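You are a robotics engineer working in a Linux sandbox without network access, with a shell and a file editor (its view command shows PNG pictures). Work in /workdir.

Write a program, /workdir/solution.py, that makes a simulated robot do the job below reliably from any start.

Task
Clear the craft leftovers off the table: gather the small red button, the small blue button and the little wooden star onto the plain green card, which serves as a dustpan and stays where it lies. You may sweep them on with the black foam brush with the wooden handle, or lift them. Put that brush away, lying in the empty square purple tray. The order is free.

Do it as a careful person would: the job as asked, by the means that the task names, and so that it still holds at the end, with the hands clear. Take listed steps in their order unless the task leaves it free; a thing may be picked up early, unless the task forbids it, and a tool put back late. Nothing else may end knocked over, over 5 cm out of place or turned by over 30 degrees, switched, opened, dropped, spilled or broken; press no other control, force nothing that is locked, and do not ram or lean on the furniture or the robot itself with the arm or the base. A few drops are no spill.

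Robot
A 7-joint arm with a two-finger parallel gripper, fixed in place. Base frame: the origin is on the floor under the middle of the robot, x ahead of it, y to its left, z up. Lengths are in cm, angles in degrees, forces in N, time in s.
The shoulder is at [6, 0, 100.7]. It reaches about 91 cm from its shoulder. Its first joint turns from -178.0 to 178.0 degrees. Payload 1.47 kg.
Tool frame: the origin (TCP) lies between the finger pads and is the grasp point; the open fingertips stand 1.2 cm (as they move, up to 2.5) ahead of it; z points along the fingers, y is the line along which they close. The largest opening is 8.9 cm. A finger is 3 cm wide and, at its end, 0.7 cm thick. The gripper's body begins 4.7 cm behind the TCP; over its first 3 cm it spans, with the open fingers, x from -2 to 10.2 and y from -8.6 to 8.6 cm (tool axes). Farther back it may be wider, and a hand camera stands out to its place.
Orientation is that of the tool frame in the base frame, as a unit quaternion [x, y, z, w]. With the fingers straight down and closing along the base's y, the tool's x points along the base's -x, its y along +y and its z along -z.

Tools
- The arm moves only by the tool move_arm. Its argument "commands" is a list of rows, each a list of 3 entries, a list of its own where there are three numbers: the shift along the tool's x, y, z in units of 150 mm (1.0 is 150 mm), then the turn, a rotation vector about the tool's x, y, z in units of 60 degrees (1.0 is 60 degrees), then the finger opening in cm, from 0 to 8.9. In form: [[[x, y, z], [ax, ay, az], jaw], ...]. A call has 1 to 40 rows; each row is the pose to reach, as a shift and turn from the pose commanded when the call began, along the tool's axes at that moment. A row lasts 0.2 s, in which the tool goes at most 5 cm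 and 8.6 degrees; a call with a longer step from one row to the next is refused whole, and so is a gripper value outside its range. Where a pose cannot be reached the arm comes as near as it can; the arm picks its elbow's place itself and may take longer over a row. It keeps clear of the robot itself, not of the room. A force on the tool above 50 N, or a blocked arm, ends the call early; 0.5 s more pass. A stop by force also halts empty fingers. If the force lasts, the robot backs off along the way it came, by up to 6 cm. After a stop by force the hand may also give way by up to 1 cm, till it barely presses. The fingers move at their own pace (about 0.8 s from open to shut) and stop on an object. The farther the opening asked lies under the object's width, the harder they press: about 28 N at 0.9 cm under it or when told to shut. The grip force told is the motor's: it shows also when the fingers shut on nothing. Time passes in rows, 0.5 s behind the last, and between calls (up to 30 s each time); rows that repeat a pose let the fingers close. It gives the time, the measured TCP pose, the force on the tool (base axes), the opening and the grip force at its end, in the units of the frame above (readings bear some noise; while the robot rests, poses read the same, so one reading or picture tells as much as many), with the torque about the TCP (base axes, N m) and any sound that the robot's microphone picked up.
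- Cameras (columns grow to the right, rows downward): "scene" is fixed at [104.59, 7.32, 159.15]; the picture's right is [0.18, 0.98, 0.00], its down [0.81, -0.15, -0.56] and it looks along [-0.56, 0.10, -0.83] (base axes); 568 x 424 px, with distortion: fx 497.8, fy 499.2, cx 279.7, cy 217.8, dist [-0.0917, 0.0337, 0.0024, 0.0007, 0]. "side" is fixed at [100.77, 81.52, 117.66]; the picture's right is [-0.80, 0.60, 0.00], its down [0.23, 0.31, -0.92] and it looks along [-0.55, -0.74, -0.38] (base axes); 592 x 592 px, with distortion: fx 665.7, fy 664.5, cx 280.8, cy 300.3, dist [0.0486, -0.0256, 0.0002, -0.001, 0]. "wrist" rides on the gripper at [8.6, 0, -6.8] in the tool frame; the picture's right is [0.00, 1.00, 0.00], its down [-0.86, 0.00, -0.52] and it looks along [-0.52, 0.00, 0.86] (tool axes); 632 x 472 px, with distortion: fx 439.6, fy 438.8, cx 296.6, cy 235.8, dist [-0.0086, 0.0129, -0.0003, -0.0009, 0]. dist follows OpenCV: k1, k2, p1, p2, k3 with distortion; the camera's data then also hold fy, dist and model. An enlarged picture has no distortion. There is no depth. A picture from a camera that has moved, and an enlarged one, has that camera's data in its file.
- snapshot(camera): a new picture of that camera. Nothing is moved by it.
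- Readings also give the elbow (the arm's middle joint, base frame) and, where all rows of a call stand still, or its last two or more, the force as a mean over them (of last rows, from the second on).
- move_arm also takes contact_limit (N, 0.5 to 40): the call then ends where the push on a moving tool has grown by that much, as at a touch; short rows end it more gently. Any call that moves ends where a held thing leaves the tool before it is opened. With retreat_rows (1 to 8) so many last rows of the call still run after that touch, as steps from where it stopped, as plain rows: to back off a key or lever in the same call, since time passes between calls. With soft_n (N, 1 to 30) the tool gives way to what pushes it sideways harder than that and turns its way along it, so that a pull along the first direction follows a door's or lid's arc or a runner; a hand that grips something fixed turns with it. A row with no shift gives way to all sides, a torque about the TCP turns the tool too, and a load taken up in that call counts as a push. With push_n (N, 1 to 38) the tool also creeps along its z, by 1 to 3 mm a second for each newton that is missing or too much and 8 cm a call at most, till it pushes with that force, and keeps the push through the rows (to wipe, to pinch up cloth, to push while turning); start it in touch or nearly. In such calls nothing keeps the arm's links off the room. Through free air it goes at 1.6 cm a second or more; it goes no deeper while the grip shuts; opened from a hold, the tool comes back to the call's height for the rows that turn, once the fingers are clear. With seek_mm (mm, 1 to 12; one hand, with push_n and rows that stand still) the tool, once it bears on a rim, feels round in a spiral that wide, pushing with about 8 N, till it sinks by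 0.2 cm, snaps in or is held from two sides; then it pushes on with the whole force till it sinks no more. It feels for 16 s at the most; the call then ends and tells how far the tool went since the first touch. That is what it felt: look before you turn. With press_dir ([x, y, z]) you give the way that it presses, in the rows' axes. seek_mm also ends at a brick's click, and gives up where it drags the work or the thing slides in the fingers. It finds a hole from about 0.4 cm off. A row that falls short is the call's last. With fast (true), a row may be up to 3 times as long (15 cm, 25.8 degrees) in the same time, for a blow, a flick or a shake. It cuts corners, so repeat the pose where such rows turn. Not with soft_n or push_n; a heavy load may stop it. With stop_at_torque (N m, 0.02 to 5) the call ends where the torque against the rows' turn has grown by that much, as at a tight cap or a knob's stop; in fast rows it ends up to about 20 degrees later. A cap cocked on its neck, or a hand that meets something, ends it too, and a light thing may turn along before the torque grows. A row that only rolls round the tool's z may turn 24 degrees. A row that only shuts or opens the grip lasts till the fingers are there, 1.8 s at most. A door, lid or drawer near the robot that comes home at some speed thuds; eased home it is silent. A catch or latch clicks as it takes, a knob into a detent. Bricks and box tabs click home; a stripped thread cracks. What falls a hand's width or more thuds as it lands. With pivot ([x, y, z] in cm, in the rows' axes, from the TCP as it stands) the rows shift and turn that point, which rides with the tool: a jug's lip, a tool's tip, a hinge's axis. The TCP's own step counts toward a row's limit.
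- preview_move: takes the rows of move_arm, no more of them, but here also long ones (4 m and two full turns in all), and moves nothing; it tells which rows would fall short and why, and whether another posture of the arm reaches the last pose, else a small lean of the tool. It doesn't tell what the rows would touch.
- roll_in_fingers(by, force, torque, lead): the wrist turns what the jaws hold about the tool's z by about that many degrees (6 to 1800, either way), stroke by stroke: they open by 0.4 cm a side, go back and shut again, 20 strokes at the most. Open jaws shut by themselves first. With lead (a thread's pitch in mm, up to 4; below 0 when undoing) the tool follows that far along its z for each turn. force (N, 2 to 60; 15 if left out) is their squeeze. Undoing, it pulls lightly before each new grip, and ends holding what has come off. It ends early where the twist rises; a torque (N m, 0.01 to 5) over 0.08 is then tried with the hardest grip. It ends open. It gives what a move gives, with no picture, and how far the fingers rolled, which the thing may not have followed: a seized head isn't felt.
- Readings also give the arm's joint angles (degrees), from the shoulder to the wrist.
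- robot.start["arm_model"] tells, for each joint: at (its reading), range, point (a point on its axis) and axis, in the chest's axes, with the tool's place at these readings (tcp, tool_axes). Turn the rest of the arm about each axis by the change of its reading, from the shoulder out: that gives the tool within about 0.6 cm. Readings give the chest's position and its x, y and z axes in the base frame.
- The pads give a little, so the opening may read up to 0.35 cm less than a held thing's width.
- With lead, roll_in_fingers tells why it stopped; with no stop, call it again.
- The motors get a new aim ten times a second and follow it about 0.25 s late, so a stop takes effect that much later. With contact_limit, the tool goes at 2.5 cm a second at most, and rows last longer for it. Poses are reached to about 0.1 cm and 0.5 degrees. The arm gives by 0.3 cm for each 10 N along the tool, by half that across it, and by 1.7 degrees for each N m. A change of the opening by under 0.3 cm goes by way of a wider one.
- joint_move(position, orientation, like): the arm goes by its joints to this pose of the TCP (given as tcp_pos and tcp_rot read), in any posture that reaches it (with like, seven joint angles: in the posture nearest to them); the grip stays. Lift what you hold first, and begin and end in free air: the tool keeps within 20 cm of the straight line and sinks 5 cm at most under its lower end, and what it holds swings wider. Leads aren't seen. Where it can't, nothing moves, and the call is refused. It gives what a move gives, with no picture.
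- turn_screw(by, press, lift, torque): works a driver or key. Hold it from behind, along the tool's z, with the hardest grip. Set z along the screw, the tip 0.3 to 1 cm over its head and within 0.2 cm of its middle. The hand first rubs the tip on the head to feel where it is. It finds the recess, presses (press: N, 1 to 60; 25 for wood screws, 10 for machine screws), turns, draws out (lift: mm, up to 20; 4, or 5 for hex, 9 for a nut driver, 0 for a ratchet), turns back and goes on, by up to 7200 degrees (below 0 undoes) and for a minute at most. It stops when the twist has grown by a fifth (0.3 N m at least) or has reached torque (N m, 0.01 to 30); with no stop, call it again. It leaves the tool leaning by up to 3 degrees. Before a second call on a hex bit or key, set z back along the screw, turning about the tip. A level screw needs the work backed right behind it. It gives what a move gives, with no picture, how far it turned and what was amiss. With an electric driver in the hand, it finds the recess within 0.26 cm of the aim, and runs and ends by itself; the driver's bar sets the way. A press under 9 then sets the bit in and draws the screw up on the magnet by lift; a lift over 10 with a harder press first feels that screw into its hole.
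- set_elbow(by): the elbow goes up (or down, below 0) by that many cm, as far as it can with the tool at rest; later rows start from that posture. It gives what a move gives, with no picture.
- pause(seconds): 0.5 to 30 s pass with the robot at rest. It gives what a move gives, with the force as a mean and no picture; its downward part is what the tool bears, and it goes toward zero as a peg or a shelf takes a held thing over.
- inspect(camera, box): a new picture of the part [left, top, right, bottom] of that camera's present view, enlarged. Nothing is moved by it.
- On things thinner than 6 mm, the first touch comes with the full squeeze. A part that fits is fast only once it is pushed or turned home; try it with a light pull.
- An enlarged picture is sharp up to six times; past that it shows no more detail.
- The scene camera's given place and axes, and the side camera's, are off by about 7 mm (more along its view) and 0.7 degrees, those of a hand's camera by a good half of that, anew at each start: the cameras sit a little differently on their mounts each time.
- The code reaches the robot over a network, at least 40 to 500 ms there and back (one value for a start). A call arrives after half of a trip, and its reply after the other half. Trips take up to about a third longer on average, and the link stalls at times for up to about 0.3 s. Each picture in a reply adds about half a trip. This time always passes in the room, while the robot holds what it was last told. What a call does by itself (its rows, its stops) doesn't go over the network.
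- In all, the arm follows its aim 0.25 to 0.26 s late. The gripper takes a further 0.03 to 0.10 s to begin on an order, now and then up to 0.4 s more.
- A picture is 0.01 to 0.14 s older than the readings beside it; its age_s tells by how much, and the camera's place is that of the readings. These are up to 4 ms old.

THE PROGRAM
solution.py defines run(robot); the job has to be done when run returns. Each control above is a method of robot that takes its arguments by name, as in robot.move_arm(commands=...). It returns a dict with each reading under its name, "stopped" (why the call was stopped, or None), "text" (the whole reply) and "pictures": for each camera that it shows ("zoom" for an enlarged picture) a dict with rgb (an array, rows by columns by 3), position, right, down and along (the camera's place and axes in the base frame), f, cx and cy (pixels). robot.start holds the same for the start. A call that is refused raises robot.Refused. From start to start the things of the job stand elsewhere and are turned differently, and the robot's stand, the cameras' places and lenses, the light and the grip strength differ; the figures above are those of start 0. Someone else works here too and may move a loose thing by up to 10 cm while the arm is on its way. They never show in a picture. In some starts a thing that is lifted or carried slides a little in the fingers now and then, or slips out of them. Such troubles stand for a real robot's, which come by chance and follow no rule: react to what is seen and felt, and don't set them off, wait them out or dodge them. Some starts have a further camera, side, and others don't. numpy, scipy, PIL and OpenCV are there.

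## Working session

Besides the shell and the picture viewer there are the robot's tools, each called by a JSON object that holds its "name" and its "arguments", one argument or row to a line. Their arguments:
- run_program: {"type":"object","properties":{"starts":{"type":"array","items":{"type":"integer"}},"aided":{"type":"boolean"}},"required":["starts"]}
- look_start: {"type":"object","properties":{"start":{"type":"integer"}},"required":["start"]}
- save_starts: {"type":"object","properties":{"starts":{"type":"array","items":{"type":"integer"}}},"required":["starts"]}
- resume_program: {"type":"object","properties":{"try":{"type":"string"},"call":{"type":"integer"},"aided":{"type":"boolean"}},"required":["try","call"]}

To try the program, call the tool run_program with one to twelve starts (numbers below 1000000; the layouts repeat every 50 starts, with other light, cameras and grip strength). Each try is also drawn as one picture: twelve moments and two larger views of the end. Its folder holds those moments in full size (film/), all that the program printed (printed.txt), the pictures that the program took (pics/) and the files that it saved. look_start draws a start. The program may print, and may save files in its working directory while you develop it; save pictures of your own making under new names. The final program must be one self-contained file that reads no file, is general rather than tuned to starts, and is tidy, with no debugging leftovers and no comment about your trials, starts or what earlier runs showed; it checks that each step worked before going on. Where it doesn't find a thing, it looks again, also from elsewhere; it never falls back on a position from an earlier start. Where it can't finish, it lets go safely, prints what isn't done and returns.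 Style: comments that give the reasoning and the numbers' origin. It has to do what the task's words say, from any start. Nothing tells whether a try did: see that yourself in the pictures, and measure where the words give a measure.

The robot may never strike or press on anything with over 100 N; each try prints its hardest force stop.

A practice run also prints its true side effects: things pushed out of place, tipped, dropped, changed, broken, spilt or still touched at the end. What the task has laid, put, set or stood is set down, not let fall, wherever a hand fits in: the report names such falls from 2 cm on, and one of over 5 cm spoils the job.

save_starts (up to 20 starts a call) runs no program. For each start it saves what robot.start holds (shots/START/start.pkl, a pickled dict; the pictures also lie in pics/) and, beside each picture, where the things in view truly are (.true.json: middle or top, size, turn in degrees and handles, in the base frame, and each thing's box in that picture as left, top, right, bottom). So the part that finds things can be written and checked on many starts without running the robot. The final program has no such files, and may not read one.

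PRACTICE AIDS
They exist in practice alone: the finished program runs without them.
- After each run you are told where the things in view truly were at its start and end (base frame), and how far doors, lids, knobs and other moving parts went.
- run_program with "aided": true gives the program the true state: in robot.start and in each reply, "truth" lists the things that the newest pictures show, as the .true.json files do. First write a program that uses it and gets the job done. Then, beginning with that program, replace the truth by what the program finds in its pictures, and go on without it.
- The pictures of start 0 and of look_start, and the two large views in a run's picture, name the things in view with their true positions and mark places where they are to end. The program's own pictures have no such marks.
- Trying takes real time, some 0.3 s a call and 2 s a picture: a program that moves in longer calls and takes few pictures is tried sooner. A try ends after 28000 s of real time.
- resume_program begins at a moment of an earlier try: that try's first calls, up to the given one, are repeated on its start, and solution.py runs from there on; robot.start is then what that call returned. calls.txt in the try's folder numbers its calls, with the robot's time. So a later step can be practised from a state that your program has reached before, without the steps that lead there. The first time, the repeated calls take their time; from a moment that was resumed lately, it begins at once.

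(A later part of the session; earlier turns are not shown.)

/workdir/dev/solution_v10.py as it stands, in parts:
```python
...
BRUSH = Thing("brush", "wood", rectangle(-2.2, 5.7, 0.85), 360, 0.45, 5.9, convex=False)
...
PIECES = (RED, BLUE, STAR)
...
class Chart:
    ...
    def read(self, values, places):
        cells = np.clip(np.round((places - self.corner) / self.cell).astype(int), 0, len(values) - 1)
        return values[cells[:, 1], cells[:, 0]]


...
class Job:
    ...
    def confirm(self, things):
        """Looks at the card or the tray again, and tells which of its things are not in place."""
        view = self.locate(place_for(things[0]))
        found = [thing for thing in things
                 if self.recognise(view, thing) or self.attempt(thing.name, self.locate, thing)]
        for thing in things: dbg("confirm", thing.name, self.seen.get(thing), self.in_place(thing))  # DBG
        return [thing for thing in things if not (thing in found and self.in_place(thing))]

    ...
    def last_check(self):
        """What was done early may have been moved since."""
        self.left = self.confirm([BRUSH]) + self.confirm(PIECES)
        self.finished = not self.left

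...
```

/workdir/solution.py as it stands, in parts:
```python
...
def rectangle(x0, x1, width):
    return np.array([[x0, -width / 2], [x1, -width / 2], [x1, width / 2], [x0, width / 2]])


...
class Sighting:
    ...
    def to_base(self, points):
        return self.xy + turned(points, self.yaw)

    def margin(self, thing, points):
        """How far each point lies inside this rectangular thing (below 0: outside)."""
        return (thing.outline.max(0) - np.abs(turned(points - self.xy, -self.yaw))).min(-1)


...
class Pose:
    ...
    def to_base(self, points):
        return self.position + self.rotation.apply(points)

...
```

{"name": "run_program", "arguments": {
  "starts": [2,7,8,105,111,211,212,116]
}}

```text
start 2: the program ran to its end; ended at 265 s after 152 calls; force stops 0; side effects: none; picture: runs/028_start2/film.png
truly, at the start (base frame, cm): button middle [64.1, 24.6, 76.2], turned 168.0 degrees; card blank middle [46.6, 29.4, 76.0], turned -178.0 degrees; button middle [68.3, 14.6, 76.2], turned 15.0 degrees; wooden star middle [46.2, 8.4, 76.2], turned -37.0 degrees; foam paste brush middle [59.8, -6.0, 76.4], turned -13.0 degrees; die tray middle [51.4, -35.5, 76.5], turned 165.0 degrees; frosted plastic shim middle [81.5, -18.5, 76.0], turned -97.0 degrees
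truly, at the end (base frame, cm): button middle [46.6, 29.3, 76.2], turned -129.0 degrees; card blank middle [46.7, 29.5, 76.0], turned -178.0 degrees; button middle [47.4, 26.5, 76.2], turned 13.0 degrees; wooden star middle [46.4, 32.7, 76.2], turned 53.0 degrees; foam paste brush middle [51.6, -35.3, 76.8], turned 30.0 degrees; die tray middle [51.4, -35.5, 76.5], turned 165.0 degrees; ink pad middle [87.0, 34.7, 76.7], turned -96.0 degrees; cutting plate middle [79.5, 3.1, 76.1], turned -85.0 degrees; ink pad lid middle [85.0, 44.5, 76.6], turned -81.0 degrees
Setback (brush): it has shifted in the fingers.
Done: both buttons and the star lie on the card, and the brush lies in the tray.

start 7: the program ran to its end; ended at 211 s after 126 calls; force stops 0; side effects: none; picture: runs/028_start7/film.png
truly, at the start (base frame, cm): button middle [67.5, 16.2, 76.2], turned -53.0 degrees; card blank middle [54.0, 8.2, 76.0], turned 89.0 degrees; button middle [58.5, -0.1, 76.2], turned -163.0 degrees; wooden star middle [68.1, 21.6, 76.2], turned 105.0 degrees; foam paste brush middle [58.7, -9.5, 76.4], turned -58.0 degrees; die tray middle [56.9, -25.2, 76.5], turned 140.0 degrees
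truly, at the end (base frame, cm): button middle [53.9, 9.3, 76.2], turned -28.0 degrees; card blank middle [54.0, 8.2, 76.0], turned 89.0 degrees; button middle [51.8, 6.9, 76.2], turned -164.0 degrees; wooden star middle [56.1, 7.3, 76.2], turned 4.0 degrees; foam paste brush middle [56.8, -25.3, 76.8], turned -83.0 degrees; die tray middle [56.9, -25.2, 76.5], turned 140.0 degrees; cutting plate middle [79.5, 3.1, 76.1], turned -85.0 degrees; magnetic sheet middle [86.7, 12.0, 76.3], turned -93.0 degrees; cutting plate middle [86.7, 12.0, 76.1], turned -93.0 degrees; bare clear stamp middle [89.6, 18.1, 76.1], turned -104.0 degrees; piece of tape middle [91.2, 8.7, 76.5], turned -93.0 degrees; card strip middle [91.2, 11.6, 76.5], turned -93.0 degrees; frosted plastic shim middle [81.5, -18.5, 76.0], turned -97.0 degrees; ink pad middle [87.0, 34.7, 76.7], turned -96.0 degrees
truly, parts that move: torn end flap turns from 75 (shut) to 0 (open) degrees: -0 at the start, -0 to -0 on the way, -0 at the end; calendar door turns from 0 (shut) to 115 (open) degrees: -0 at the start, -0 to 7 on the way, -0 at the end; calendar door turns from 0 (shut) to 115 (open) degrees: -0 at the start, -0 to -0 on the way, -0 at the end; calendar door turns from 0 (shut) to 115 (open) degrees: -0 at the start, -0 to -0 on the way, -0 at the end; calendar door turns from 0 (shut) to 115 (open) degrees: 3 at the start, 3 to 3 on the way, 3 at the end; calendar door turns from 0 (shut) to 115 (open) degrees: 7 at the start, 7 to 7 on the way, 7 at the end
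Setback (star): it slipped out of the fingers.
Done: both buttons and the star lie on the card, and the brush lies in the tray.

start 8: the program ran to its end; ended at 219 s after 146 calls; force stops 0; side effects: none; picture: runs/028_start8/film.png
truly, at the start (base frame, cm): button middle [52.8, 26.8, 76.2], turned 168.0 degrees; card blank middle [50.3, 6.0, 76.0], turned -144.0 degrees; button middle [68.0, -1.5, 76.2], turned 60.0 degrees; wooden star middle [47.6, 47.6, 76.2], turned 26.0 degrees; foam paste brush middle [63.1, 16.5, 76.4], turned 173.0 degrees; die tray middle [61.5, -16.4, 76.5], turned -94.0 degrees
truly, at the end (base frame, cm): button middle [49.3, 5.3, 76.2], turned 145.0 degrees; card blank middle [50.3, 6.0, 76.0], turned -144.0 degrees; button middle [52.6, 4.9, 76.2], turned 68.0 degrees; wooden star middle [49.8, 8.4, 76.2], turned 117.0 degrees; foam paste brush middle [61.2, -16.2, 76.8], turned 131.0 degrees; die tray middle [61.5, -16.4, 76.5], turned -94.0 degrees; cutting plate middle [79.5, 3.1, 76.1], turned -85.0 degrees; magnetic sheet middle [86.7, 12.0, 76.3], turned -93.0 degrees; cutting plate middle [86.7, 12.0, 76.1], turned -93.0 degrees; frosted plastic shim middle [81.5, -18.5, 76.0], turned -97.0 degrees; bare clear stamp middle [89.6, 18.1, 76.1], turned -104.0 degrees; card strip middle [91.2, 11.6, 76.5], turned -93.0 degrees
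truly, parts that move: torn end flap turns from 75 (shut) to 0 (open) degrees: -0 at the start, -0 to -0 on the way, -0 at the end; calendar door turns from 0 (shut) to 115 (open) degrees: 7 at the start, 7 to 7 on the way, 7 at the end; calendar door turns from 0 (shut) to 115 (open) degrees: -0 at the start, -0 to -0 on the way, -0 at the end; calendar door turns from 0 (shut) to 115 (open) degrees: 7 at the start, 7 to 7 on the way, 7 at the end
Setback (star): it slipped out of the fingers.
Done: both buttons and the star lie on the card, and the brush lies in the tray.

start 105: the program ran to its end; ended at 202 s after 112 calls; force stops 0; side effects: none; picture: runs/028_start105/film.png
truly, at the start (base frame, cm): button middle [68.8, -2.5, 76.2], turned 169.0 degrees; card blank middle [59.2, 10.7, 76.0], turned -161.0 degrees; button middle [75.3, 5.0, 76.2], turned 9.0 degrees; wooden star middle [71.6, 7.0, 76.2], turned 35.0 degrees; foam paste brush middle [57.9, -2.9, 76.4], turned 101.0 degrees; die tray middle [70.1, -14.3, 76.5], turned -179.0 degrees
truly, at the end (base frame, cm): button middle [58.0, 10.2, 76.2], turned 110.0 degrees; card blank middle [59.3, 10.7, 76.0], turned -161.0 degrees; button middle [61.0, 8.8, 76.2], turned 11.0 degrees; wooden star middle [59.4, 13.3, 76.2], turned 80.0 degrees; foam paste brush middle [69.8, -14.2, 76.8], turned 137.0 degrees; die tray middle [70.1, -14.3, 76.5], turned -179.0 degrees; cutting plate middle [84.5, -1.9, 76.1], turned -85.0 degrees; magnetic sheet middle [91.7, 7.0, 76.3], turned -93.0 degrees; cutting plate middle [91.7, 7.0, 76.1], turned -93.0 degrees; bare clear stamp middle [94.6, 13.1, 76.1], turned -104.0 degrees; card strip middle [96.2, 6.6, 76.5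], turned -93.0 degrees; piece of tape middle [96.2, 3.7, 76.5], turned -93.0 degrees; ink pad middle [92.0, 29.7, 76.7], turned -96.0 degrees; ink pad lid middle [90.0, 39.5, 76.6], turned -81.0 degrees; torn end flap middle [100.4, 18.2, 76.7], turned to -0.0 degrees (shut 75.0, open 0.0)
truly, parts that move: torn end flap turns from 75 (shut) to 0 (open) degrees: -0 at the start, -0 to -0 on the way, -0 at the end; calendar door turns from 0 (shut) to 115 (open) degrees: 7 at the start, -0 to 7 on the way, 7 at the end; calendar door turns from 0 (shut) to 115 (open) degrees: -0 at the start, -0 to -0 on the way, -0 at the end; calendar door turns from 0 (shut) to 115 (open) degrees: -0 at the start, -0 to -0 on the way, -0 at the end; calendar door turns from 0 (shut) to 115 (open) degrees: 3 at the start, 3 to 3 on the way, 3 at the end; calendar door turns from 0 (shut) to 115 (open) degrees: -0 at the start, -0 to -0 on the way, -0 at the end; calendar door turns from 0 (shut) to 115 (open) degrees: 7 at the start, 7 to 7 on the way, 7 at the end
Done: both buttons and the star lie on the card, and the brush lies in the tray.

start 111: the program ran to its end; ended at 176 s after 114 calls; force stops 0; side effects: none; picture: runs/028_start111/film.png
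truly, at the start (base frame, cm): button middle [64.9, 11.3, 76.2], turned 62.0 degrees; card blank middle [57.4, 17.7, 76.0], turned -52.0 degrees; button middle [65.3, 8.0, 76.2], turned -103.0 degrees; wooden star middle [70.5, 43.8, 76.2], turned 95.0 degrees; foam paste brush middle [74.1, -14.2, 76.4], turned 80.0 degrees; die tray middle [61.9, -30.5, 76.5], turned 63.0 degrees
truly, at the end (base frame, cm): button middle [56.7, 18.6, 76.2], turned 131.0 degrees; card blank middle [57.5, 17.7, 76.0], turned -52.0 degrees; button middle [56.4, 15.2, 76.2], turned -108.0 degrees; wooden star middle [60.0, 18.0, 76.2], turned 92.0 degrees; foam paste brush middle [61.8, -30.3, 76.8], turned 109.0 degrees; die tray middle [61.9, -30.5, 76.5], turned 63.0 degrees; cutting plate middle [84.5, 3.1, 76.1], turned -85.0 degrees; magnetic sheet middle [91.7, 12.0, 76.3], turned -93.0 degrees; cutting plate middle [91.7, 12.0, 76.1], turned -93.0 degrees; bare clear stamp middle [94.6, 18.1, 76.1], turned -104.0 degrees; ink pad middle [92.0, 34.7, 76.7], turned -96.0 degrees; card strip middle [96.2, 11.6, 76.5], turned -93.0 degrees; ink pad lid middle [90.0, 44.5, 76.6], turned -81.0 degrees
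truly, parts that move: torn end flap turns from 75 (shut) to 0 (open) degrees: -0 at the start, -0 to -0 on the way, -0 at the end; calendar door turns from 0 (shut) to 115 (open) degrees: 7 at the start, -0 to 7 on the way, 7 at the end; folder flap turns from 0 (shut) to 165 (open) degrees: -0.2 at the start, -0.2 to -0.2 on the way, -0.2 at the end; reverse button slides from 0 (shut) to 2 (open) mm: -0 at the start, -0 to -0 on the way, -0 at the end; calendar door turns from 0 (shut) to 115 (open) degrees: -0 at the start, -0 to -0 on the way, -0 at the end; calendar door turns from 0 (shut) to 115 (open) degrees: -0 at the start, -0 to -0 on the way, -0 at the end; calendar door turns from 0 (shut) to 115 (open) degrees: 7 at the start, 7 to 7 on the way, 7 at the end; calendar door turns from 0 (shut) to 115 (open) degrees: -0 at the start, -0 to -0 on the way, -0 at the end
Done: both buttons and the star lie on the card, and the brush lies in the tray.

start 211: the program ran to its end; ended at 226 s after 143 calls; force stops 0; side effects: none; picture: runs/028_start211/film.png
truly, at the start (base frame, cm): button middle [64.9, 11.3, 76.2], turned 62.0 degrees; card blank middle [57.4, 17.7, 76.0], turned -52.0 degrees; button middle [65.3, 8.0, 76.2], turned -103.0 degrees; wooden star middle [70.5, 43.8, 76.2], turned 95.0 degrees; foam paste brush middle [74.1, -14.2, 76.4], turned 80.0 degrees; die tray middle [61.9, -30.5, 76.5], turned 63.0 degrees
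truly, at the end (base frame, cm): button middle [56.7, 18.5, 76.2], turned 132.0 degrees; card blank middle [57.4, 17.7, 76.0], turned -52.0 degrees; button middle [56.4, 15.4, 76.2], turned -106.0 degrees; wooden star middle [59.8, 18.1, 76.2], turned 92.0 degrees; foam paste brush middle [61.7, -30.4, 76.8], turned 110.0 degrees; die tray middle [61.9, -30.5, 76.5], turned 63.0 degrees; cutting plate middle [84.5, 3.1, 76.1], turned -85.0 degrees; magnetic sheet middle [91.7, 12.0, 76.3], turned -93.0 degrees; cutting plate middle [91.7, 12.0, 76.1], turned -93.0 degrees; bare clear stamp middle [94.6, 18.1, 76.1], turned -104.0 degrees; ink pad middle [92.0, 34.7, 76.7], turned -96.0 degrees; card strip middle [96.2, 11.6, 76.5], turned -93.0 degrees; ink pad lid middle [90.0, 44.5, 76.6], turned -81.0 degrees
truly, parts that move: torn end flap turns from 75 (shut) to 0 (open) degrees: -0 at the start, -0 to -0 on the way, -0 at the end; calendar door turns from 0 (shut) to 115 (open) degrees: 7 at the start, -0 to 7 on the way, -0 at the end; folder flap turns from 0 (shut) to 165 (open) degrees: -0.2 at the start, -0.2 to -0.2 on the way, -0.2 at the end; reverse button slides from 0 (shut) to 2 (open) mm: -0 at the start, -0 to -0 on the way, -0 at the end; calendar door turns from 0 (shut) to 115 (open) degrees: -0 at the start, -0 to -0 on the way, -0 at the end; calendar door turns from 0 (shut) to 115 (open) degrees: -0 at the start, -0 to -0 on the way, -0 at the end; calendar door turns from 0 (shut) to 115 (open) degrees: 7 at the start, 7 to 7 on the way, 7 at the end; calendar door turns from 0 (shut) to 115 (open) degrees: -0 at the start, -0 to -0 on the way, -0 at the end
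Setback (brush): it has shifted in the fingers.
Done: both buttons and the star lie on the card, and the brush lies in the tray.

start 212: the program ran to its end; ended at 240 s after 114 calls; force stops 0; side effects: none; picture: runs/028_start212/film.png
truly, at the start (base frame, cm): button middle [61.2, 10.4, 76.2], turned 1.0 degrees; card blank middle [68.9, 6.4, 76.0], turned 62.0 degrees; button middle [72.7, 16.0, 76.2], turned 135.0 degrees; wooden star middle [69.9, 35.2, 76.2], turned -85.0 degrees; foam paste brush middle [53.5, -15.7, 76.4], turned 42.0 degrees; die tray middle [69.6, -32.2, 76.5], turned -2.0 degrees; cutting plate middle [84.5, -1.9, 76.1], turned -85.0 degrees
truly, at the end (base frame, cm): button middle [69.5, 7.5, 76.2], turned -74.0 degrees; card blank middle [68.9, 6.4, 76.0], turned 62.0 degrees; button middle [70.3, 4.2, 76.2], turned 137.0 degrees; wooden star middle [66.5, 6.2, 76.2], turned -138.0 degrees; foam paste brush middle [69.8, -32.0, 76.8], turned 42.0 degrees; die tray middle [69.6, -32.2, 76.5], turned -2.0 degrees; cutting plate middle [84.5, -1.9, 76.1], turned -85.0 degrees; magnetic sheet middle [91.7, 7.0, 76.3], turned -93.0 degrees; cutting plate middle [91.7, 7.0, 76.1], turned -93.0 degrees; bare clear stamp middle [94.6, 13.1, 76.1], turned -104.0 degrees; card strip middle [96.2, 6.6, 76.5], turned -93.0 degrees; piece of tape middle [96.2, 3.7, 76.5], turned -93.0 degrees; ink pad middle [92.0, 29.7, 76.7], turned -96.0 degrees; torn end flap middle [100.4, 18.2, 76.7], turned to -0.0 degrees (shut 75.0, open 0.0); frosted plastic shim middle [86.5, -23.5, 76.0], turned -97.0 degrees; calendar door middle [103.5, 1.5, 77.7], turned to -0.0 degrees (shut 0.0, open 115.0)
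truly, parts that move: torn end flap turns from 75 (shut) to 0 (open) degrees: -0 at the start, -0 to -0 on the way, -0 at the end; calendar door turns from 0 (shut) to 115 (open) degrees: -0 at the start, -0 to 7 on the way, -0 at the end; calendar door turns from 0 (shut) to 115 (open) degrees: 7 at the start, 7 to 7 on the way, 7 at the end; calendar door turns from 0 (shut) to 115 (open) degrees: -0 at the start, -0 to -0 on the way, -0 at the end; folder flap turns from 0 (shut) to 165 (open) degrees: -0.2 at the start, -0.2 to -0.2 on the way, -0.2 at the end; calendar door turns from 0 (shut) to 115 (open) degrees: -0 at the start, -0 to -0 on the way, -0 at the end
Done: both buttons and the star lie on the card, and the brush lies in the tray.

start 116: the program ran to its end; ended at 210 s after 144 calls; force stops 0; side effects: none; picture: runs/028_start116/film.png
truly, at the start (base frame, cm): button middle [68.3, 13.1, 76.2], turned 158.0 degrees; card blank middle [58.0, 4.5, 76.0], turned 64.0 degrees; button middle [66.3, 25.9, 76.2], turned -151.0 degrees; wooden star middle [50.2, 13.7, 76.2], turned 167.0 degrees; foam paste brush middle [57.0, -11.9, 76.4], turned -4.0 degrees; die tray middle [63.6, -26.5, 76.5], turned 7.0 degrees
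truly, at the end (base frame, cm): button middle [55.4, 4.3, 76.2], turned 170.0 degrees; card blank middle [58.0, 4.5, 76.0], turned 64.0 degrees; button middle [58.6, 5.4, 76.2], turned -92.0 degrees; wooden star middle [59.4, 2.2, 76.2], turned 166.0 degrees; foam paste brush middle [63.7, -26.5, 76.8], turned -39.0 degrees; die tray middle [63.6, -26.5, 76.5], turned 7.0 degrees; cutting plate middle [79.5, -1.9, 76.1], turned -85.0 degrees; magnetic sheet middle [86.7, 7.0, 76.3], turned -93.0 degrees; cutting plate middle [86.7, 7.0, 76.1], turned -93.0 degrees; bare clear stamp middle [89.6, 13.1, 76.1], turned -104.0 degrees; piece of tape middle [91.2, 3.7, 76.5], turned -93.0 degrees; card strip middle [91.2, 6.6, 76.5], turned -93.0 degrees; frosted plastic shim middle [81.5, -23.5, 76.0], turned -97.0 degrees; ink pad middle [87.0, 29.7, 76.7], turned -96.0 degrees; torn end flap middle [95.4, 18.2, 76.7], turned to -0.0 degrees (shut 75.0, open 0.0); calendar door middle [98.5, 1.5, 77.7], turned to -0.0 degrees (shut 0.0, open 115.0)
truly, parts that move: torn end flap turns from 75 (shut) to 0 (open) degrees: -0 at the start, -0 to -0 on the way, -0 at the end; calendar door turns from 0 (shut) to 115 (open) degrees: -0 at the start, -0 to 7 on the way, -0 at the end; folder flap turns from 0 (shut) to 165 (open) degrees: -0.2 at the start, -0.2 to -0.2 on the way, -0.2 at the end; calendar door turns from 0 (shut) to 115 (open) degrees: 7 at the start, 7 to 7 on the way, 7 at the end; calendar door turns from 0 (shut) to 115 (open) degrees: -0 at the start, -0 to -0 on the way, -0 at the end; calendar door turns from 0 (shut) to 115 (open) degrees: -0 at the start, -0 to -0 on the way, -0 at the end; calendar door turns from 0 (shut) to 115 (open) degrees: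 -0 at the start, -0 to -0 on the way, -0 at the end
Setback (red button): it slipped out of the fingers.
Setback (blue button): it slipped out of the fingers.
Done: both buttons and the star lie on the card, and the brush lies in the tray.
```

```bash
cd /workdir && cp dev/solution_v10.py dev/solution_v11.py && python3 - <<'EOF'
p='dev/solution_v11.py'
s=open(p).read()
old='''        """What was done early may have been moved since."""
        self.left = self.confirm([BRUSH]) + self.confirm(PIECES)
'''
new='''        """What was done early may have been moved since. The look at the tray leaves the hand high and clear."""
        self.left = self.confirm(PIECES) + self.confirm([BRUSH])
'''
assert old in s
s=s.replace(old,new)
open(p,'w').write(s)
import re
t=''.join(l for l in s.splitlines(True) if 'DBG' not in l)
t=re.sub(r'\n{4,}','\n\n\n',t)
open('dev/final.py','w').write(t)
EOF
grep -n "dbg\|DBG" dev/final.py; awk 'length>120{print FILENAME": "FNR": "length}' dev/final.py; python3 -m pyflakes dev/final.py 2>&1 | head; python3 - <<'EOF'
import ast,re,collections
src=open('/workdir/dev/final.py').read()
tree=ast.parse(src)
names=set()
for n in ast.walk(tree):
    if isinstance(n,(ast.FunctionDef,ast.ClassDef)): names.add(n.name)
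    if isinstance(n,ast.Name) and isinstance(n.ctx,ast.Store): names.add(n.id)
    if isinstance(n,ast.Attribute) and isinstance(n.ctx,ast.Store): names.add(n.attr)
    if isinstance(n,ast.alias): names.add(n.asname or n.name)
loads=collections.Counter()
for n in ast.walk(tree):
    if isinstance(n,ast.Name) and isinstance(n.ctx,ast.Load): loads[n.id]+=1
    if isinstance(n,ast.Attribute) and isinstance(n.ctx,ast.Load): loads[n.attr]+=1
print([n for n in names if not loads[n]])
# locals stored but never read, per function
for f in ast.walk(tree):
    if isinstance(f,ast.FunctionDef):
        st={n.id for n in ast.walk(f) if isinstance(n,ast.Name) and isinstance(n.ctx,ast.Store)}|{a.arg for a in f.args.args}
        ld={n.id for n in ast.walk(f) if isinstance(n,ast.Name) and isinstance(n.ctx,ast.Load)}
        if st-ld-{'_','self'}: print(f.name, st-ld)
EOF
sed -n 1,30p dev/final.py; grep -n -i "start\b\|trial\|run\b\|earlier\|seen in" dev/final.py
```

```text
python3.13: No module named pyflakes
['run', '__init__', '_']
"""Lift two buttons and a star onto the green card, and lay the foam brush in the purple tray.

The wrist camera surveys the table, the fingers feel its height, and the camera's mount is
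measured on the card. Then each thing is looked at closely, pinched with the fingertips at the
table, carried low and set down by touch. Things can be moved by someone or slip, so every place
is looked at right before it is used, and every result afterwards.

Lengths are in cm, angles in degrees, forces in N; places are in the base frame.
"""
from contextlib import suppress
from dataclasses import dataclass, replace
from itertools import combinations

import cv2
import numpy as np
from scipy.optimize import least_squares
from scipy.spatial.transform import Rotation


class Setback(Exception):
    """A step did not work. The hand is freed and the thing gets another turn."""


def unit(angle):
    return np.array([np.cos(np.radians(angle)), np.sin(np.radians(angle))])


def turned(points, angle):
    c, s = unit(angle)
    return np.asarray(points, float) @ np.array([[c, s], [-s, c]])
194:        self.reading = robot.start
225:        start = self.pose
226:        turn = abs(goal.yaw - start.yaw) + np.linalg.norm(goal.lean - start.lean)
228:        count = int(np.ceil(max(np.linalg.norm(goal.position - start.position) / step, turn / 7.5, 1)))
229:        path = [start.towards(goal, (k + 1) / count) for k in range(count)] + [goal] * rest
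240:        self._follow_reading(start, goal)
243:    def _follow_reading(self, start, goal):
251:            self.pose = min((start.towards(goal, s) for s in np.linspace(0, 1, 201)), key=off)
942:        start, ends = self.arm.pose, self.handle_ends()
943:        way = np.linalg.norm(goal.position - start.position) + BRUSH.radius * np.radians(abs(goal.yaw - start.yaw))
945:            self.carry(start.towards(goal, share))
1059:def run(robot):
```

```bash
cd /workdir && cp dev/final.py solution.py && python3 -c "import solution" && rm -rf __pycache__ && wc solution.py
```

```text
 1065  6558 53906 solution.py
```

{"name": "run_program", "arguments": {
  "starts": [20,21,22,23,24,25,26,27,28,29]
}}

```text
start 20: the program ran to its end; ended at 184 s after 120 calls; force stops 0; side effects: none; picture: runs/029_start20/film.png
truly, at the start (base frame, cm): button middle [52.9, 35.2, 76.2], turned -180.0 degrees; card blank middle [49.6, 1.2, 76.0], turned 78.0 degrees; button middle [59.4, 24.3, 76.2], turned 34.0 degrees; wooden star middle [46.1, 42.9, 76.2], turned -103.0 degrees; foam paste brush middle [61.1, -1.6, 76.4], turned 71.0 degrees; die tray middle [54.3, -31.9, 76.5], turned -81.0 degrees; frosted plastic shim middle [81.5, -18.5, 76.0], turned -97.0 degrees; cutting plate middle [79.5, 3.1, 76.1], turned -85.0 degrees
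truly, at the end (base frame, cm): button middle [50.0, 2.3, 76.2], turned -114.0 degrees; card blank middle [49.6, 1.2, 76.0], turned 78.0 degrees; button middle [51.5, -0.4, 76.2], turned 28.0 degrees; wooden star middle [47.1, 0.7, 76.2], turned -88.0 degrees; foam paste brush middle [54.4, -31.4, 76.8], turned 55.0 degrees; die tray middle [54.3, -31.9, 76.5], turned -81.0 degrees; card blank middle [77.5, -44.5, 76.0], turned -86.0 degrees; card blank middle [77.0, -53.0, 76.0], turned -93.0 degrees; frosted plastic shim middle [81.5, -18.5, 76.0], turned -97.0 degrees; folder flap middle [95.0, -35.5, 76.2], turned to -0.2 degrees (shut 0.0, open 165.0); embossing folder middle [95.0, -35.5, 76.1], turned -85.0 degrees
truly, parts that move: folder flap turns from 0 (shut) to 165 (open) degrees: -0.2 at the start, -0.2 to -0.2 on the way, -0.2 at the end
Done: both buttons and the star lie on the card, and the brush lies in the tray.

start 21: the program ran to its end; ended at 164 s after 112 calls; force stops 0; side effects: none; picture: runs/029_start21/film.png
truly, at the start (base frame, cm): button middle [48.5, 27.2, 76.2], turned 66.0 degrees; card blank middle [50.6, 9.3, 76.0], turned 10.0 degrees; button middle [67.1, 10.8, 76.2], turned 32.0 degrees; wooden star middle [61.1, 40.4, 76.2], turned -27.0 degrees; foam paste brush middle [68.9, -13.9, 76.4], turned 103.0 degrees; die tray middle [52.7, -20.5, 76.5], turned -138.0 degrees
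truly, at the end (base frame, cm): button middle [49.4, 9.1, 76.2], turned 4.0 degrees; card blank middle [50.7, 9.3, 76.0], turned 11.0 degrees; button middle [52.2, 7.2, 76.2], turned 33.0 degrees; wooden star middle [51.6, 11.8, 76.2], turned -27.0 degrees; foam paste brush middle [52.5, -20.1, 76.8], turned 87.0 degrees; die tray middle [52.7, -20.5, 76.5], turned -138.0 degrees; frosted plastic shim middle [81.5, -18.5, 76.0], turned -97.0 degrees; card blank middle [77.5, -44.5, 76.0], turned -86.0 degrees; cutting plate middle [79.5, 3.1, 76.1], turned -85.0 degrees; card blank middle [77.0, -53.0, 76.0], turned -93.0 degrees
truly, parts that move: folded tape end turns from 0 (shut) to 90 (open) degrees: -0.1 at the start, -0.1 to -0.1 on the way, -0.1 at the end; folder flap turns from 0 (shut) to 165 (open) degrees: -0.2 at the start, -0.2 to -0.2 on the way, -0.2 at the end
Done: both buttons and the star lie on the card, and the brush lies in the tray.

start 22: the program ran to its end; ended at 210 s after 114 calls; force stops 0; side effects: none; picture: runs/029_start22/film.png
truly, at the start (base frame, cm): button middle [60.6, 12.5, 76.2], turned 47.0 degrees; card blank middle [73.3, 19.4, 76.0], turned 73.0 degrees; button middle [56.1, 11.4, 76.2], turned -101.0 degrees; wooden star middle [52.3, 26.1, 76.2], turned 132.0 degrees; foam paste brush middle [56.6, 3.4, 76.4], turned -150.0 degrees; die tray middle [55.1, -14.7, 76.5], turned 111.0 degrees
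truly, at the end (base frame, cm): button middle [73.0, 18.3, 76.2], turned 58.0 degrees; card blank middle [73.4, 19.4, 76.0], turned 73.0 degrees; button middle [75.8, 19.8, 76.2], turned -97.0 degrees; wooden star middle [71.6, 21.3, 76.2], turned 56.0 degrees; foam paste brush middle [54.9, -14.8, 76.8], turned -114.0 degrees; die tray middle [55.1, -14.7, 76.5], turned 111.0 degrees; frosted plastic shim middle [86.5, -18.5, 76.0], turned -97.0 degrees; cutting plate middle [84.5, 3.1, 76.1], turned -85.0 degrees
Done: both buttons and the star lie on the card, and the brush lies in the tray.

start 23: the program ran to its end; ended at 190 s after 118 calls; force stops 0; side effects: none; picture: runs/029_start23/film.png
truly, at the start (base frame, cm): button middle [51.6, 45.7, 76.2], turned 84.0 degrees; card blank middle [65.7, 6.3, 76.0], turned -135.0 degrees; button middle [69.8, 25.6, 76.2], turned -143.0 degrees; wooden star middle [63.1, 38.2, 76.2], turned 168.0 degrees; foam paste brush middle [53.5, -9.0, 76.4], turned -119.0 degrees; die tray middle [63.9, -27.4, 76.5], turned -72.0 degrees; frosted plastic shim middle [81.5, -13.5, 76.0], turned -97.0 degrees
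truly, at the end (base frame, cm): button middle [64.8, 5.5, 76.2], turned 45.0 degrees; card blank middle [65.7, 6.3, 76.0], turned -135.0 degrees; button middle [68.1, 5.5, 76.2], turned -149.0 degrees; wooden star middle [65.3, 8.6, 76.2], turned -127.0 degrees; foam paste brush middle [63.7, -27.7, 76.8], turned -116.0 degrees; die tray middle [63.9, -27.4, 76.5], turned -72.0 degrees; card blank middle [77.5, -39.5, 76.0], turned -86.0 degrees; frosted plastic shim middle [81.5, -13.5, 76.0], turned -97.0 degrees; card blank middle [77.0, -48.0, 76.0], turned -93.0 degrees; card blank middle [91.0, -42.0, 76.0], turned -96.0 degrees; folder flap middle [95.0, -30.5, 76.2], turned to -0.2 degrees (shut 0.0, open 165.0); embossing folder middle [95.0, -30.5, 76.1], turned -85.0 degrees; punch lever middle [95.0, -54.8, 80.9], turned to -0.0 degrees (shut 0.0, open 14.0); cutting plate middle [79.5, 8.1, 76.1], turned -85.0 degrees; lever punch middle [96.0, -55.0, 77.8], turned -102.0 degrees
truly, parts that move: calendar door turns from 0 (shut) to 115 (open) degrees: -0 at the start, -0 to -0 on the way, -0 at the end; calendar door turns from 0 (shut) to 115 (open) degrees: -0 at the start, -0 to -0 on the way, -0 at the end; calendar door turns from 0 (shut) to 115 (open) degrees: 3 at the start, 3 to 3 on the way, 3 at the end; folder flap turns from 0 (shut) to 165 (open) degrees: -0.2 at the start, -0.2 to -0.2 on the way, -0.2 at the end; punch lever turns from 0 (shut) to 14 (open) degrees: -0 at the start, -0 to -0 on the way, -0 at the end; calendar door turns from 0 (shut) to 115 (open) degrees: -0 at the start, -0 to -0 on the way, -0 at the end
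Done: both buttons and the star lie on the card, and the brush lies in the tray.

start 24: the program ran to its end; ended at 187 s after 120 calls; force stops 0; side effects: none; picture: runs/029_start24/film.png
truly, at the start (base frame, cm): button middle [49.7, 16.4, 76.2], turned 129.0 degrees; card blank middle [62.9, -1.0, 76.0], turned 104.0 degrees; button middle [54.2, 34.0, 76.2], turned 57.0 degrees; wooden star middle [58.1, 38.2, 76.2], turned 163.0 degrees; foam paste brush middle [49.3, 2.1, 76.4], turned -24.0 degrees; die tray middle [54.1, -28.5, 76.5], turned -134.0 degrees; cutting plate middle [79.5, 3.1, 76.1], turned -85.0 degrees
truly, at the end (base frame, cm): button middle [62.6, 0.1, 76.2], turned 166.0 degrees; card blank middle [62.9, -1.0, 76.0], turned 104.0 degrees; button middle [61.1, -2.7, 76.2], turned 61.0 degrees; wooden star middle [65.3, -1.8, 76.2], turned 122.0 degrees; foam paste brush middle [54.5, -28.4, 76.8], turned 2.0 degrees; die tray middle [54.1, -28.5, 76.5], turned -134.0 degrees; card blank middle [77.5, -44.5, 76.0], turned -86.0 degrees; frosted plastic shim middle [81.5, -18.5, 76.0], turned -97.0 degrees; card blank middle [77.0, -53.0, 76.0], turned -93.0 degrees; card blank middle [91.0, -47.0, 76.0], turned -96.0 degrees; folder flap middle [95.0, -35.5, 76.2], turned to -0.2 degrees (shut 0.0, open 165.0); embossing folder middle [95.0, -35.5, 76.1], turned -85.0 degrees; cutting plate middle [79.5, 3.1, 76.1], turned -85.0 degrees
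truly, parts that move: calendar door turns from 0 (shut) to 115 (open) degrees: -0 at the start, -0 to -0 on the way, -0 at the end; calendar door turns from 0 (shut) to 115 (open) degrees: -0 at the start, -0 to -0 on the way, -0 at the end; calendar door turns from 0 (shut) to 115 (open) degrees: 3 at the start, 3 to 3 on the way, 3 at the end; folder flap turns from 0 (shut) to 165 (open) degrees: -0.2 at the start, -0.2 to -0.2 on the way, -0.2 at the end; torn end flap turns from 75 (shut) to 0 (open) degrees: -0 at the start, -0 to -0 on the way, -0 at the end; calendar door turns from 0 (shut) to 115 (open) degrees: 7 at the start, 7 to 7 on the way, 7 at the end; calendar door turns from 0 (shut) to 115 (open) degrees: 7 at the start, 7 to 7 on the way, 7 at the end; calendar door turns from 0 (shut) to 115 (open) degrees: -0 at the start, -0 to -0 on the way, -0 at the end
Done: both buttons and the star lie on the card, and the brush lies in the tray.

start 25: the program ran to its end; ended at 250 s after 163 calls; force stops 0; side effects: none; picture: runs/029_start25/film.png
truly, at the start (base frame, cm): button middle [62.5, 40.4, 76.2], turned 25.0 degrees; card blank middle [58.3, 26.7, 76.0], turned 127.0 degrees; button middle [68.4, 9.1, 76.2], turned 75.0 degrees; wooden star middle [45.8, 34.6, 76.2], turned -56.0 degrees; foam paste brush middle [63.6, 16.5, 76.4], turned 21.0 degrees; die tray middle [56.8, -18.7, 76.5], turned 34.0 degrees; frosted plastic shim middle [81.5, -18.5, 76.0], turned -97.0 degrees; cutting plate middle [79.5, 3.1, 76.1], turned -85.0 degrees; card blank middle [77.5, -44.5, 76.0], turned -86.0 degrees
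truly, at the end (base frame, cm): button middle [57.4, 27.5, 76.2], turned 58.0 degrees; card blank middle [58.3, 26.7, 76.0], turned 128.0 degrees; button middle [57.2, 24.3, 76.2], turned 83.0 degrees; wooden star middle [61.0, 27.0, 76.2], turned -65.0 degrees; foam paste brush middle [57.2, -18.8, 76.8], turned -10.0 degrees; die tray middle [56.8, -18.7, 76.5], turned 34.0 degrees; frosted plastic shim middle [81.5, -18.5, 76.0], turned -97.0 degrees; cutting plate middle [79.5, 3.1, 76.1], turned -85.0 degrees; card blank middle [77.5, -44.5, 76.0], turned -86.0 degrees; card blank middle [77.0, -53.0, 76.0], turned -93.0 degrees
truly, parts that move: folded tape end turns from 0 (shut) to 90 (open) degrees: -0.1 at the start, -0.1 to -0.1 on the way, -0.1 at the end; calendar door turns from 0 (shut) to 115 (open) degrees: -0 at the start, -0 to -0 on the way, -0 at the end; calendar door turns from 0 (shut) to 115 (open) degrees: -0 at the start, -0 to -0 on the way, -0 at the end; calendar door turns from 0 (shut) to 115 (open) degrees: -0 at the start, -0 to -0 on the way, -0 at the end; calendar door turns from 0 (shut) to 115 (open) degrees: 3 at the start, 3 to 3 on the way, 3 at the end
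Setback (brush): it slipped out of the fingers.
Setback (brush): it has shifted in the fingers.
Done: both buttons and the star lie on the card, and the brush lies in the tray.

start 26: the program ran to its end; ended at 187 s after 124 calls; force stops 0; side effects: none; picture: runs/029_start26/film.png
truly, at the start (base frame, cm): button middle [54.5, 22.9, 76.2], turned -36.0 degrees; card blank middle [63.2, 35.6, 76.0], turned -85.0 degrees; button middle [62.5, 26.4, 76.2], turned -67.0 degrees; wooden star middle [60.6, 30.0, 76.2], turned 60.0 degrees; foam paste brush middle [54.3, 9.4, 76.4], turned -103.0 degrees; die tray middle [59.5, -25.2, 76.5], turned -147.0 degrees
truly, at the end (base frame, cm): button middle [63.2, 36.7, 76.2], turned -18.0 degrees; card blank middle [63.4, 35.5, 76.0], turned -85.0 degrees; button middle [61.2, 34.1, 76.2], turned -51.0 degrees; wooden star middle [65.7, 34.6, 76.2], turned -30.0 degrees; foam paste brush middle [59.2, -25.1, 76.8], turned 169.0 degrees; die tray middle [59.5, -25.2, 76.5], turned -147.0 degrees; card blank middle [82.5, -39.5, 76.0], turned -86.0 degrees; frosted plastic shim middle [86.5, -13.5, 76.0], turned -97.0 degrees; card blank middle [82.0, -48.0, 76.0], turned -93.0 degrees
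truly, parts that move: calendar door turns from 0 (shut) to 115 (open) degrees: -0 at the start, -0 to -0 on the way, -0 at the end
Done: both buttons and the star lie on the card, and the brush lies in the tray.

start 27: the program ran to its end; ended at 222 s after 121 calls; force stops 0; side effects: none; picture: runs/029_start27/film.png
truly, at the start (base frame, cm): button middle [46.5, 21.7, 76.2], turned -66.0 degrees; card blank middle [47.4, 10.7, 76.0], turned -160.0 degrees; button middle [70.1, 0.7, 76.2], turned -166.0 degrees; wooden star middle [57.1, 18.8, 76.2], turned 42.0 degrees; foam paste brush middle [60.7, -6.7, 76.4], turned 24.0 degrees; die tray middle [63.9, -20.2, 76.5], turned -15.0 degrees; cutting plate middle [79.5, -1.9, 76.1], turned -85.0 degrees
truly, at the end (base frame, cm): button middle [49.2, 9.1, 76.2], turned -68.0 degrees; card blank middle [47.4, 10.7, 76.0], turned -160.0 degrees; button middle [47.9, 13.3, 76.2], turned -99.0 degrees; wooden star middle [46.2, 10.5, 76.2], turned 30.0 degrees; foam paste brush middle [64.0, -20.0, 76.8], turned 28.0 degrees; die tray middle [63.9, -20.2, 76.5], turned -15.0 degrees; frosted plastic shim middle [81.5, -23.5, 76.0], turned -97.0 degrees; cutting plate middle [79.5, -1.9, 76.1], turned -85.0 degrees; card blank middle [77.5, -49.5, 76.0], turned -86.0 degrees; magnetic sheet middle [86.7, 7.0, 76.3], turned -93.0 degrees; cutting plate middle [86.7, 7.0, 76.1], turned -93.0 degrees; folder flap middle [95.0, -40.5, 76.2], turned to -0.2 degrees (shut 0.0, open 165.0); embossing folder middle [95.0, -40.5, 76.1], turned -85.0 degrees; card strip middle [91.2, 6.6, 76.5], turned -93.0 degrees; card blank middle [77.0, -58.0, 76.0], turned -93.0 degrees; reverse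 button middle [107.2, -14.3, 86.8], slid to -0.0 (shut 0.0, open 0.2)
truly, parts that move: folder flap turns from 0 (shut) to 165 (open) degrees: -0.2 at the start, -0.2 to -0.2 on the way, -0.2 at the end; reverse button slides from 0 (shut) to 2 (open) mm: -0 at the start, -0 to -0 on the way, -0 at the end; calendar door turns from 0 (shut) to 115 (open) degrees: -0 at the start, -0 to -0 on the way, -0 at the end; calendar door turns from 0 (shut) to 115 (open) degrees: -0 at the start, -0 to -0 on the way, -0 at the end; calendar door turns from 0 (shut) to 115 (open) degrees: 3 at the start, 3 to 3 on the way, 3 at the end; calendar door turns from 0 (shut) to 115 (open) degrees: -0 at the start, -0 to -0 on the way, -0 at the end; calendar door turns from 0 (shut) to 115 (open) degrees: -0 at the start, -0 to -0 on the way, -0 at the end
Setback (red button): a finger stopped 0.3 cm above the ground.
Done: both buttons and the star lie on the card, and the brush lies in the tray.

start 28: the program ran to its end; ended at 203 s after 120 calls; force stops 0; side effects: none; picture: runs/029_start28/film.png
truly, at the start (base frame, cm): button middle [69.4, 29.2, 76.2], turned 97.0 degrees; card blank middle [50.7, -14.5, 76.0], turned -83.0 degrees; button middle [65.9, 9.1, 76.2], turned 44.0 degrees; wooden star middle [61.9, 36.8, 76.2], turned -150.0 degrees; foam paste brush middle [62.1, -6.7, 76.4], turned 171.0 degrees; die tray middle [56.0, -35.8, 76.5], turned 160.0 degrees
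truly, at the end (base frame, cm): button middle [50.5, -13.3, 76.2], turned 117.0 degrees; card blank middle [50.8, -14.5, 76.0], turned -83.0 degrees; button middle [48.6, -16.0, 76.2], turned 45.0 degrees; wooden star middle [53.0, -15.3, 76.2], turned 152.0 degrees; foam paste brush middle [55.6, -35.8, 76.8], turned -155.0 degrees; die tray middle [56.0, -35.8, 76.5], turned 160.0 degrees; card blank middle [77.5, -49.5, 76.0], turned -86.0 degrees; frosted plastic shim middle [81.5, -23.5, 76.0], turned -97.0 degrees; card blank middle [77.0, -58.0, 76.0], turned -93.0 degrees; card blank middle [91.0, -52.0, 76.0], turned -96.0 degrees; folder flap middle [95.0, -40.5, 76.2], turned to -0.2 degrees (shut 0.0, open 165.0); embossing folder middle [95.0, -40.5, 76.1], turned -85.0 degrees
truly, parts that move: folder flap turns from 0 (shut) to 165 (open) degrees: -0.2 at the start, -0.2 to -0.2 on the way, -0.2 at the end; calendar cover turns from 88 (shut) to 0 (open) degrees: -0.1 at the start, -0.1 to -0.1 on the way, -0.1 at the end
Done: both buttons and the star lie on the card, and the brush lies in the tray.

start 29: the program ran to its end; ended at 204 s after 118 calls; force stops 0; side effects: none; picture: runs/029_start29/film.png
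truly, at the start (base frame, cm): button middle [56.4, 36.3, 76.2], turned -32.0 degrees; card blank middle [53.7, 18.3, 76.0], turned 20.0 degrees; button middle [47.3, 12.9, 76.2], turned 152.0 degrees; wooden star middle [51.2, 27.6, 76.2], turned 53.0 degrees; foam paste brush middle [65.6, -2.0, 76.4], turned 25.0 degrees; die tray middle [63.5, -32.0, 76.5], turned -93.0 degrees; cutting plate middle [79.5, 8.1, 76.1], turned -85.0 degrees
truly, at the end (base frame, cm): button middle [52.5, 17.9, 76.2], turned -77.0 degrees; card blank middle [53.7, 18.3, 76.0], turned 21.0 degrees; button middle [55.7, 16.6, 76.2], turned 152.0 degrees; wooden star middle [53.8, 20.8, 76.2], turned 89.0 degrees; foam paste brush middle [63.6, -31.7, 76.8], turned 43.0 degrees; die tray middle [63.5, -32.0, 76.5], turned -93.0 degrees; card blank middle [77.5, -39.5, 76.0], turned -86.0 degrees; card blank middle [77.0, -48.0, 76.0], turned -93.0 degrees; frosted plastic shim middle [81.5, -13.5, 76.0], turned -97.0 degrees; card blank middle [91.0, -42.0, 76.0], turned -96.0 degrees; folder flap middle [95.0, -30.5, 76.2], turned to -0.2 degrees (shut 0.0, open 165.0); embossing folder middle [95.0, -30.5, 76.1], turned -85.0 degrees
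truly, parts that move: torn end flap turns from 75 (shut) to 0 (open) degrees: -0 at the start, -0 to -0 on the way, -0 at the end; calendar door turns from 0 (shut) to 115 (open) degrees: -0 at the start, -0 to 7 on the way, 7 at the end; folder flap turns from 0 (shut) to 165 (open) degrees: -0.2 at the start, -0.2 to -0.2 on the way, -0.2 at the end; calendar door turns from 0 (shut) to 115 (open) degrees: -0 at the start, -0 to -0 on the way, -0 at the end; calendar door turns from 0 (shut) to 115 (open) degrees: 3 at the start, 3 to 3 on the way, 3 at the end; calendar door turns from 0 (shut) to 115 (open) degrees: -0 at the start, -0 to -0 on the way, -0 at the end
Done: both buttons and the star lie on the card, and the brush lies in the tray.
```

```bash
cd /workdir && cat > dev/margins.py <<'EOF'
import numpy as np,sys
sys.path.insert(0,'dev')
import final as S
def report(data):
    for k,(card0,card,b1,b2,st,br,tray0,tray) in data.items():
        C=S.Sighting(np.array(card[:2]),card[2],1,1); T=S.Sighting(np.array(tray[:2]),tray[2],1,1)
        m=[C.margin(S.CARD,np.array(p))-r for p,r in ((b1,1.1),(b2,1.1),(st,1.25))]
        B=S.Sighting(np.array(br[:2]),br[2],1,1)
        mb=T.margin(S.TRAY,B.to_base(S.rectangle(-5.7,5.7,2.4))).min()-S.TRAY_WALL
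        print(k,'piece rim to card edge',np.round(m,1),'brush box to tray wall',round(mb,1),'card moved',round(np.hypot(*(np.array(card[:2])-card0)),1),'tray moved',round(np.hypot(*(np.array(tray[:2])-tray0)),1))
if __name__=='__main__': report({
20:((49.6,1.2),(49.6,1.2,78),(50,2.3),(51.5,-.4),(47.1,.7),(54.4,-31.4,55),(54.3,-31.9),(54.3,-31.9,-81)),
21:((50.6,9.3),(50.7,9.3,11),(49.4,9.1),(52.2,7.2),(51.6,11.8),(52.5,-20.1,87),(52.7,-20.5),(52.7,-20.5,-138)),
22:((73.3,19.4),(73.4,19.4,73),(73,18.3),(75.8,19.8),(71.6,21.3),(54.9,-14.8,-114),(55.1,-14.7),(55.1,-14.7,111)),
23:((65.7,6.3),(65.7,6.3,-135),(64.8,5.5),(68.1,5.5),(65.3,8.6),(63.7,-27.7,-116),(63.9,-27.4),(63.9,-27.4,-72)),
24:((62.9,-1),(62.9,-1,104),(62.6,.1),(61.1,-2.7),(65.3,-1.8),(54.5,-28.4,2),(54.1,-28.5),(54.1,-28.5,-134)),
25:((58.3,26.7),(58.3,26.7,128),(57.4,27.5),(57.2,24.3),(61,27),(57.2,-18.8,-10),(56.8,-18.7),(56.8,-18.7,34)),
26:((63.2,35.6),(63.4,35.5,-85),(63.2,36.7),(61.2,34.1),(65.7,34.6),(59.2,-25.1,169),(59.5,-25.2),(59.5,-25.2,-147)),
27:((47.4,10.7),(47.4,10.7,-160),(49.2,9.1),(47.9,13.3),(46.2,10.5),(64,-20,28),(63.9,-20.2),(63.9,-20.2,-15)),
28:((50.7,-14.5),(50.8,-14.5,-83),(50.5,-13.3),(48.6,-16),(53,-15.3),(55.6,-35.8,-155),(56,-35.8),(56,-35.8,160)),
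29:((53.7,18.3),(53.7,18.3,21),(52.5,17.9),(55.7,16.6),(53.8,20.8),(63.6,-31.7,43),(63.5,-32),(63.5,-32,-93)),
})
EOF
python3 dev/margins.py; python3 - <<'EOF'
import cv2,glob,numpy as np
tiles=[]
for s in range(20,30):
    fs=sorted(glob.glob(f'/workdir/runs/029_start{s}/pics/*wrist.png'))[-2:]
    t=np.hstack([cv2.resize(cv2.imread(f),(316,236),interpolation=cv2.INTER_AREA) for f in fs]); cv2.putText(t,str(s),(5,22),0,0.8,(0,0,255),2); tiles.append(t)
cv2.imwrite('/workdir/dev/o.png',np.vstack([np.hstack(tiles[i:i+2]) for i in range(0,10,2)]))
EOF
ls runs/029_start27/pics | tr '\n' ' '; cut -c1-150 runs/029_start27/calls.txt | sed -n 45,75p
```

```text
20 piece rim to card edge [ 2.   0.  -0.3] brush box to tray wall 0.5 card moved 0.0 tray moved 0.0
21 piece rim to card edge [ 2.1 -0.1 -0.2] brush box to tray wall 0.6 card moved 0.1 tray moved 0.0
22 piece rim to card edge [ 2.1  0.  -0.2] brush box to tray wall 0.8 card moved 0.1 tray moved 0.0
23 piece rim to card edge [ 2.1 -0.1  0.1] brush box to tray wall 0.7 card moved 0.0 tray moved 0.0
24 piece rim to card edge [ 2.2  0.  -0.1] brush box to tray wall 0.6 card moved 0.0 tray moved 0.0
25 piece rim to card edge [ 2.  -0.1 -0.3] brush box to tray wall 0.7 card moved 0.0 tray moved 0.0
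26 piece rim to card edge [ 2.1 -0.1 -0.2] brush box to tray wall 0.8 card moved 0.2 tray moved 0.0
27 piece rim to card edge [ 0.1 -0.1  1.8] brush box to tray wall 0.9 card moved 0.0 tray moved 0.0
28 piece rim to card edge [ 2.  -0.2 -0. ] brush box to tray wall 0.6 card moved 0.1 tray moved 0.0
29 piece rim to card edge [ 2.1 -0.1 -0.2] brush box to tray wall 0.7 card moved 0.0 tray moved 0.0
000_scene.json 000_scene.png 000_side.json 000_side.png 000_wrist.json 000_wrist.png 003_wrist.json 003_wrist.png 006_wrist.json 006_wrist.png 009_wrist.json 009_wrist.png 012_wrist.json 012_wrist.png 021_wrist.json 021_wrist.png 023_wrist.json 023_wrist.png 026_wrist.json 026_wrist.png 028_wrist.json 028_wrist.png 031_wrist.json 031_wrist.png 033_wrist.json 033_wrist.png 036_wrist.json 036_wrist.png 040_wrist.json 040_wrist.png 042_wrist.json 042_wrist.png 046_wrist.json 046_wrist.png 048_wrist.json 048_wrist.png 050_wrist.json 050_wrist.png 053_wrist.json 053_wrist.png 054_wrist.json 054_wrist.png 062_wrist.json 062_wrist.png 064_wrist.json 064_wrist.png 067_wrist.json 067_wrist.png 069_wrist.json 069_wrist.png 074_wrist.json 074_wrist.png 078_wrist.json 078_wrist.png 080_wrist.json 080_wrist.png 083_wrist.json 083_wrist.png 086_wrist.json 086_wrist.png 091_wrist.json 091_wrist.png 098_wrist.json 098_wrist.png 100_wrist.json 100_wrist.png 103_wrist.json 103_wrist.png 105_wrist.json 105_wrist.png 108_wrist.json 108_wrist.png 113_wrist.json 113_wrist.png 120_wrist.json 120_wrist.png 122_wrist.json 122_wrist.png 125_wrist.json 125_wrist.png 127_wrist.json 127_wrist.png 130_wrist.json 130_wrist.png 135_wrist.json 135_wrist.png 142_wrist.json 142_wrist.png 144_wrist.json 144_wrist.png 146_wrist.json 146_wrist.png 45 98.2 s move_arm
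46 100.1 s move_arm
47 101.8 s move_arm
48 104.4 s move_arm
49 104.7 s snapshot
50 109.9 s move_arm
51 110.3 s snapshot
52 113.0 s move_arm
53 113.4 s snapshot
54 116.0 s move_arm
55 116.3 s snapshot
56 117.9 s move_arm
57 121.0 s move_arm
58 122.6 s move_arm
59 123.0 s snapshot
60 124.9 s move_arm
61 128.0 s move_arm
62 128.4 s snapshot
63 130.7 s move_arm
64 131.0 s snapshot
65 133.7 s move_arm
66 134.2 s snapshot
67 135.7 s move_arm
68 139.3 s move_arm
69 139.7 s snapshot
70 141.8 s move_arm
71 143.2 s move_arm
72 145.0 s move_arm
73 145.4 s snapshot
74 148.4 s move_arm
75 149.6 s move_arm
```

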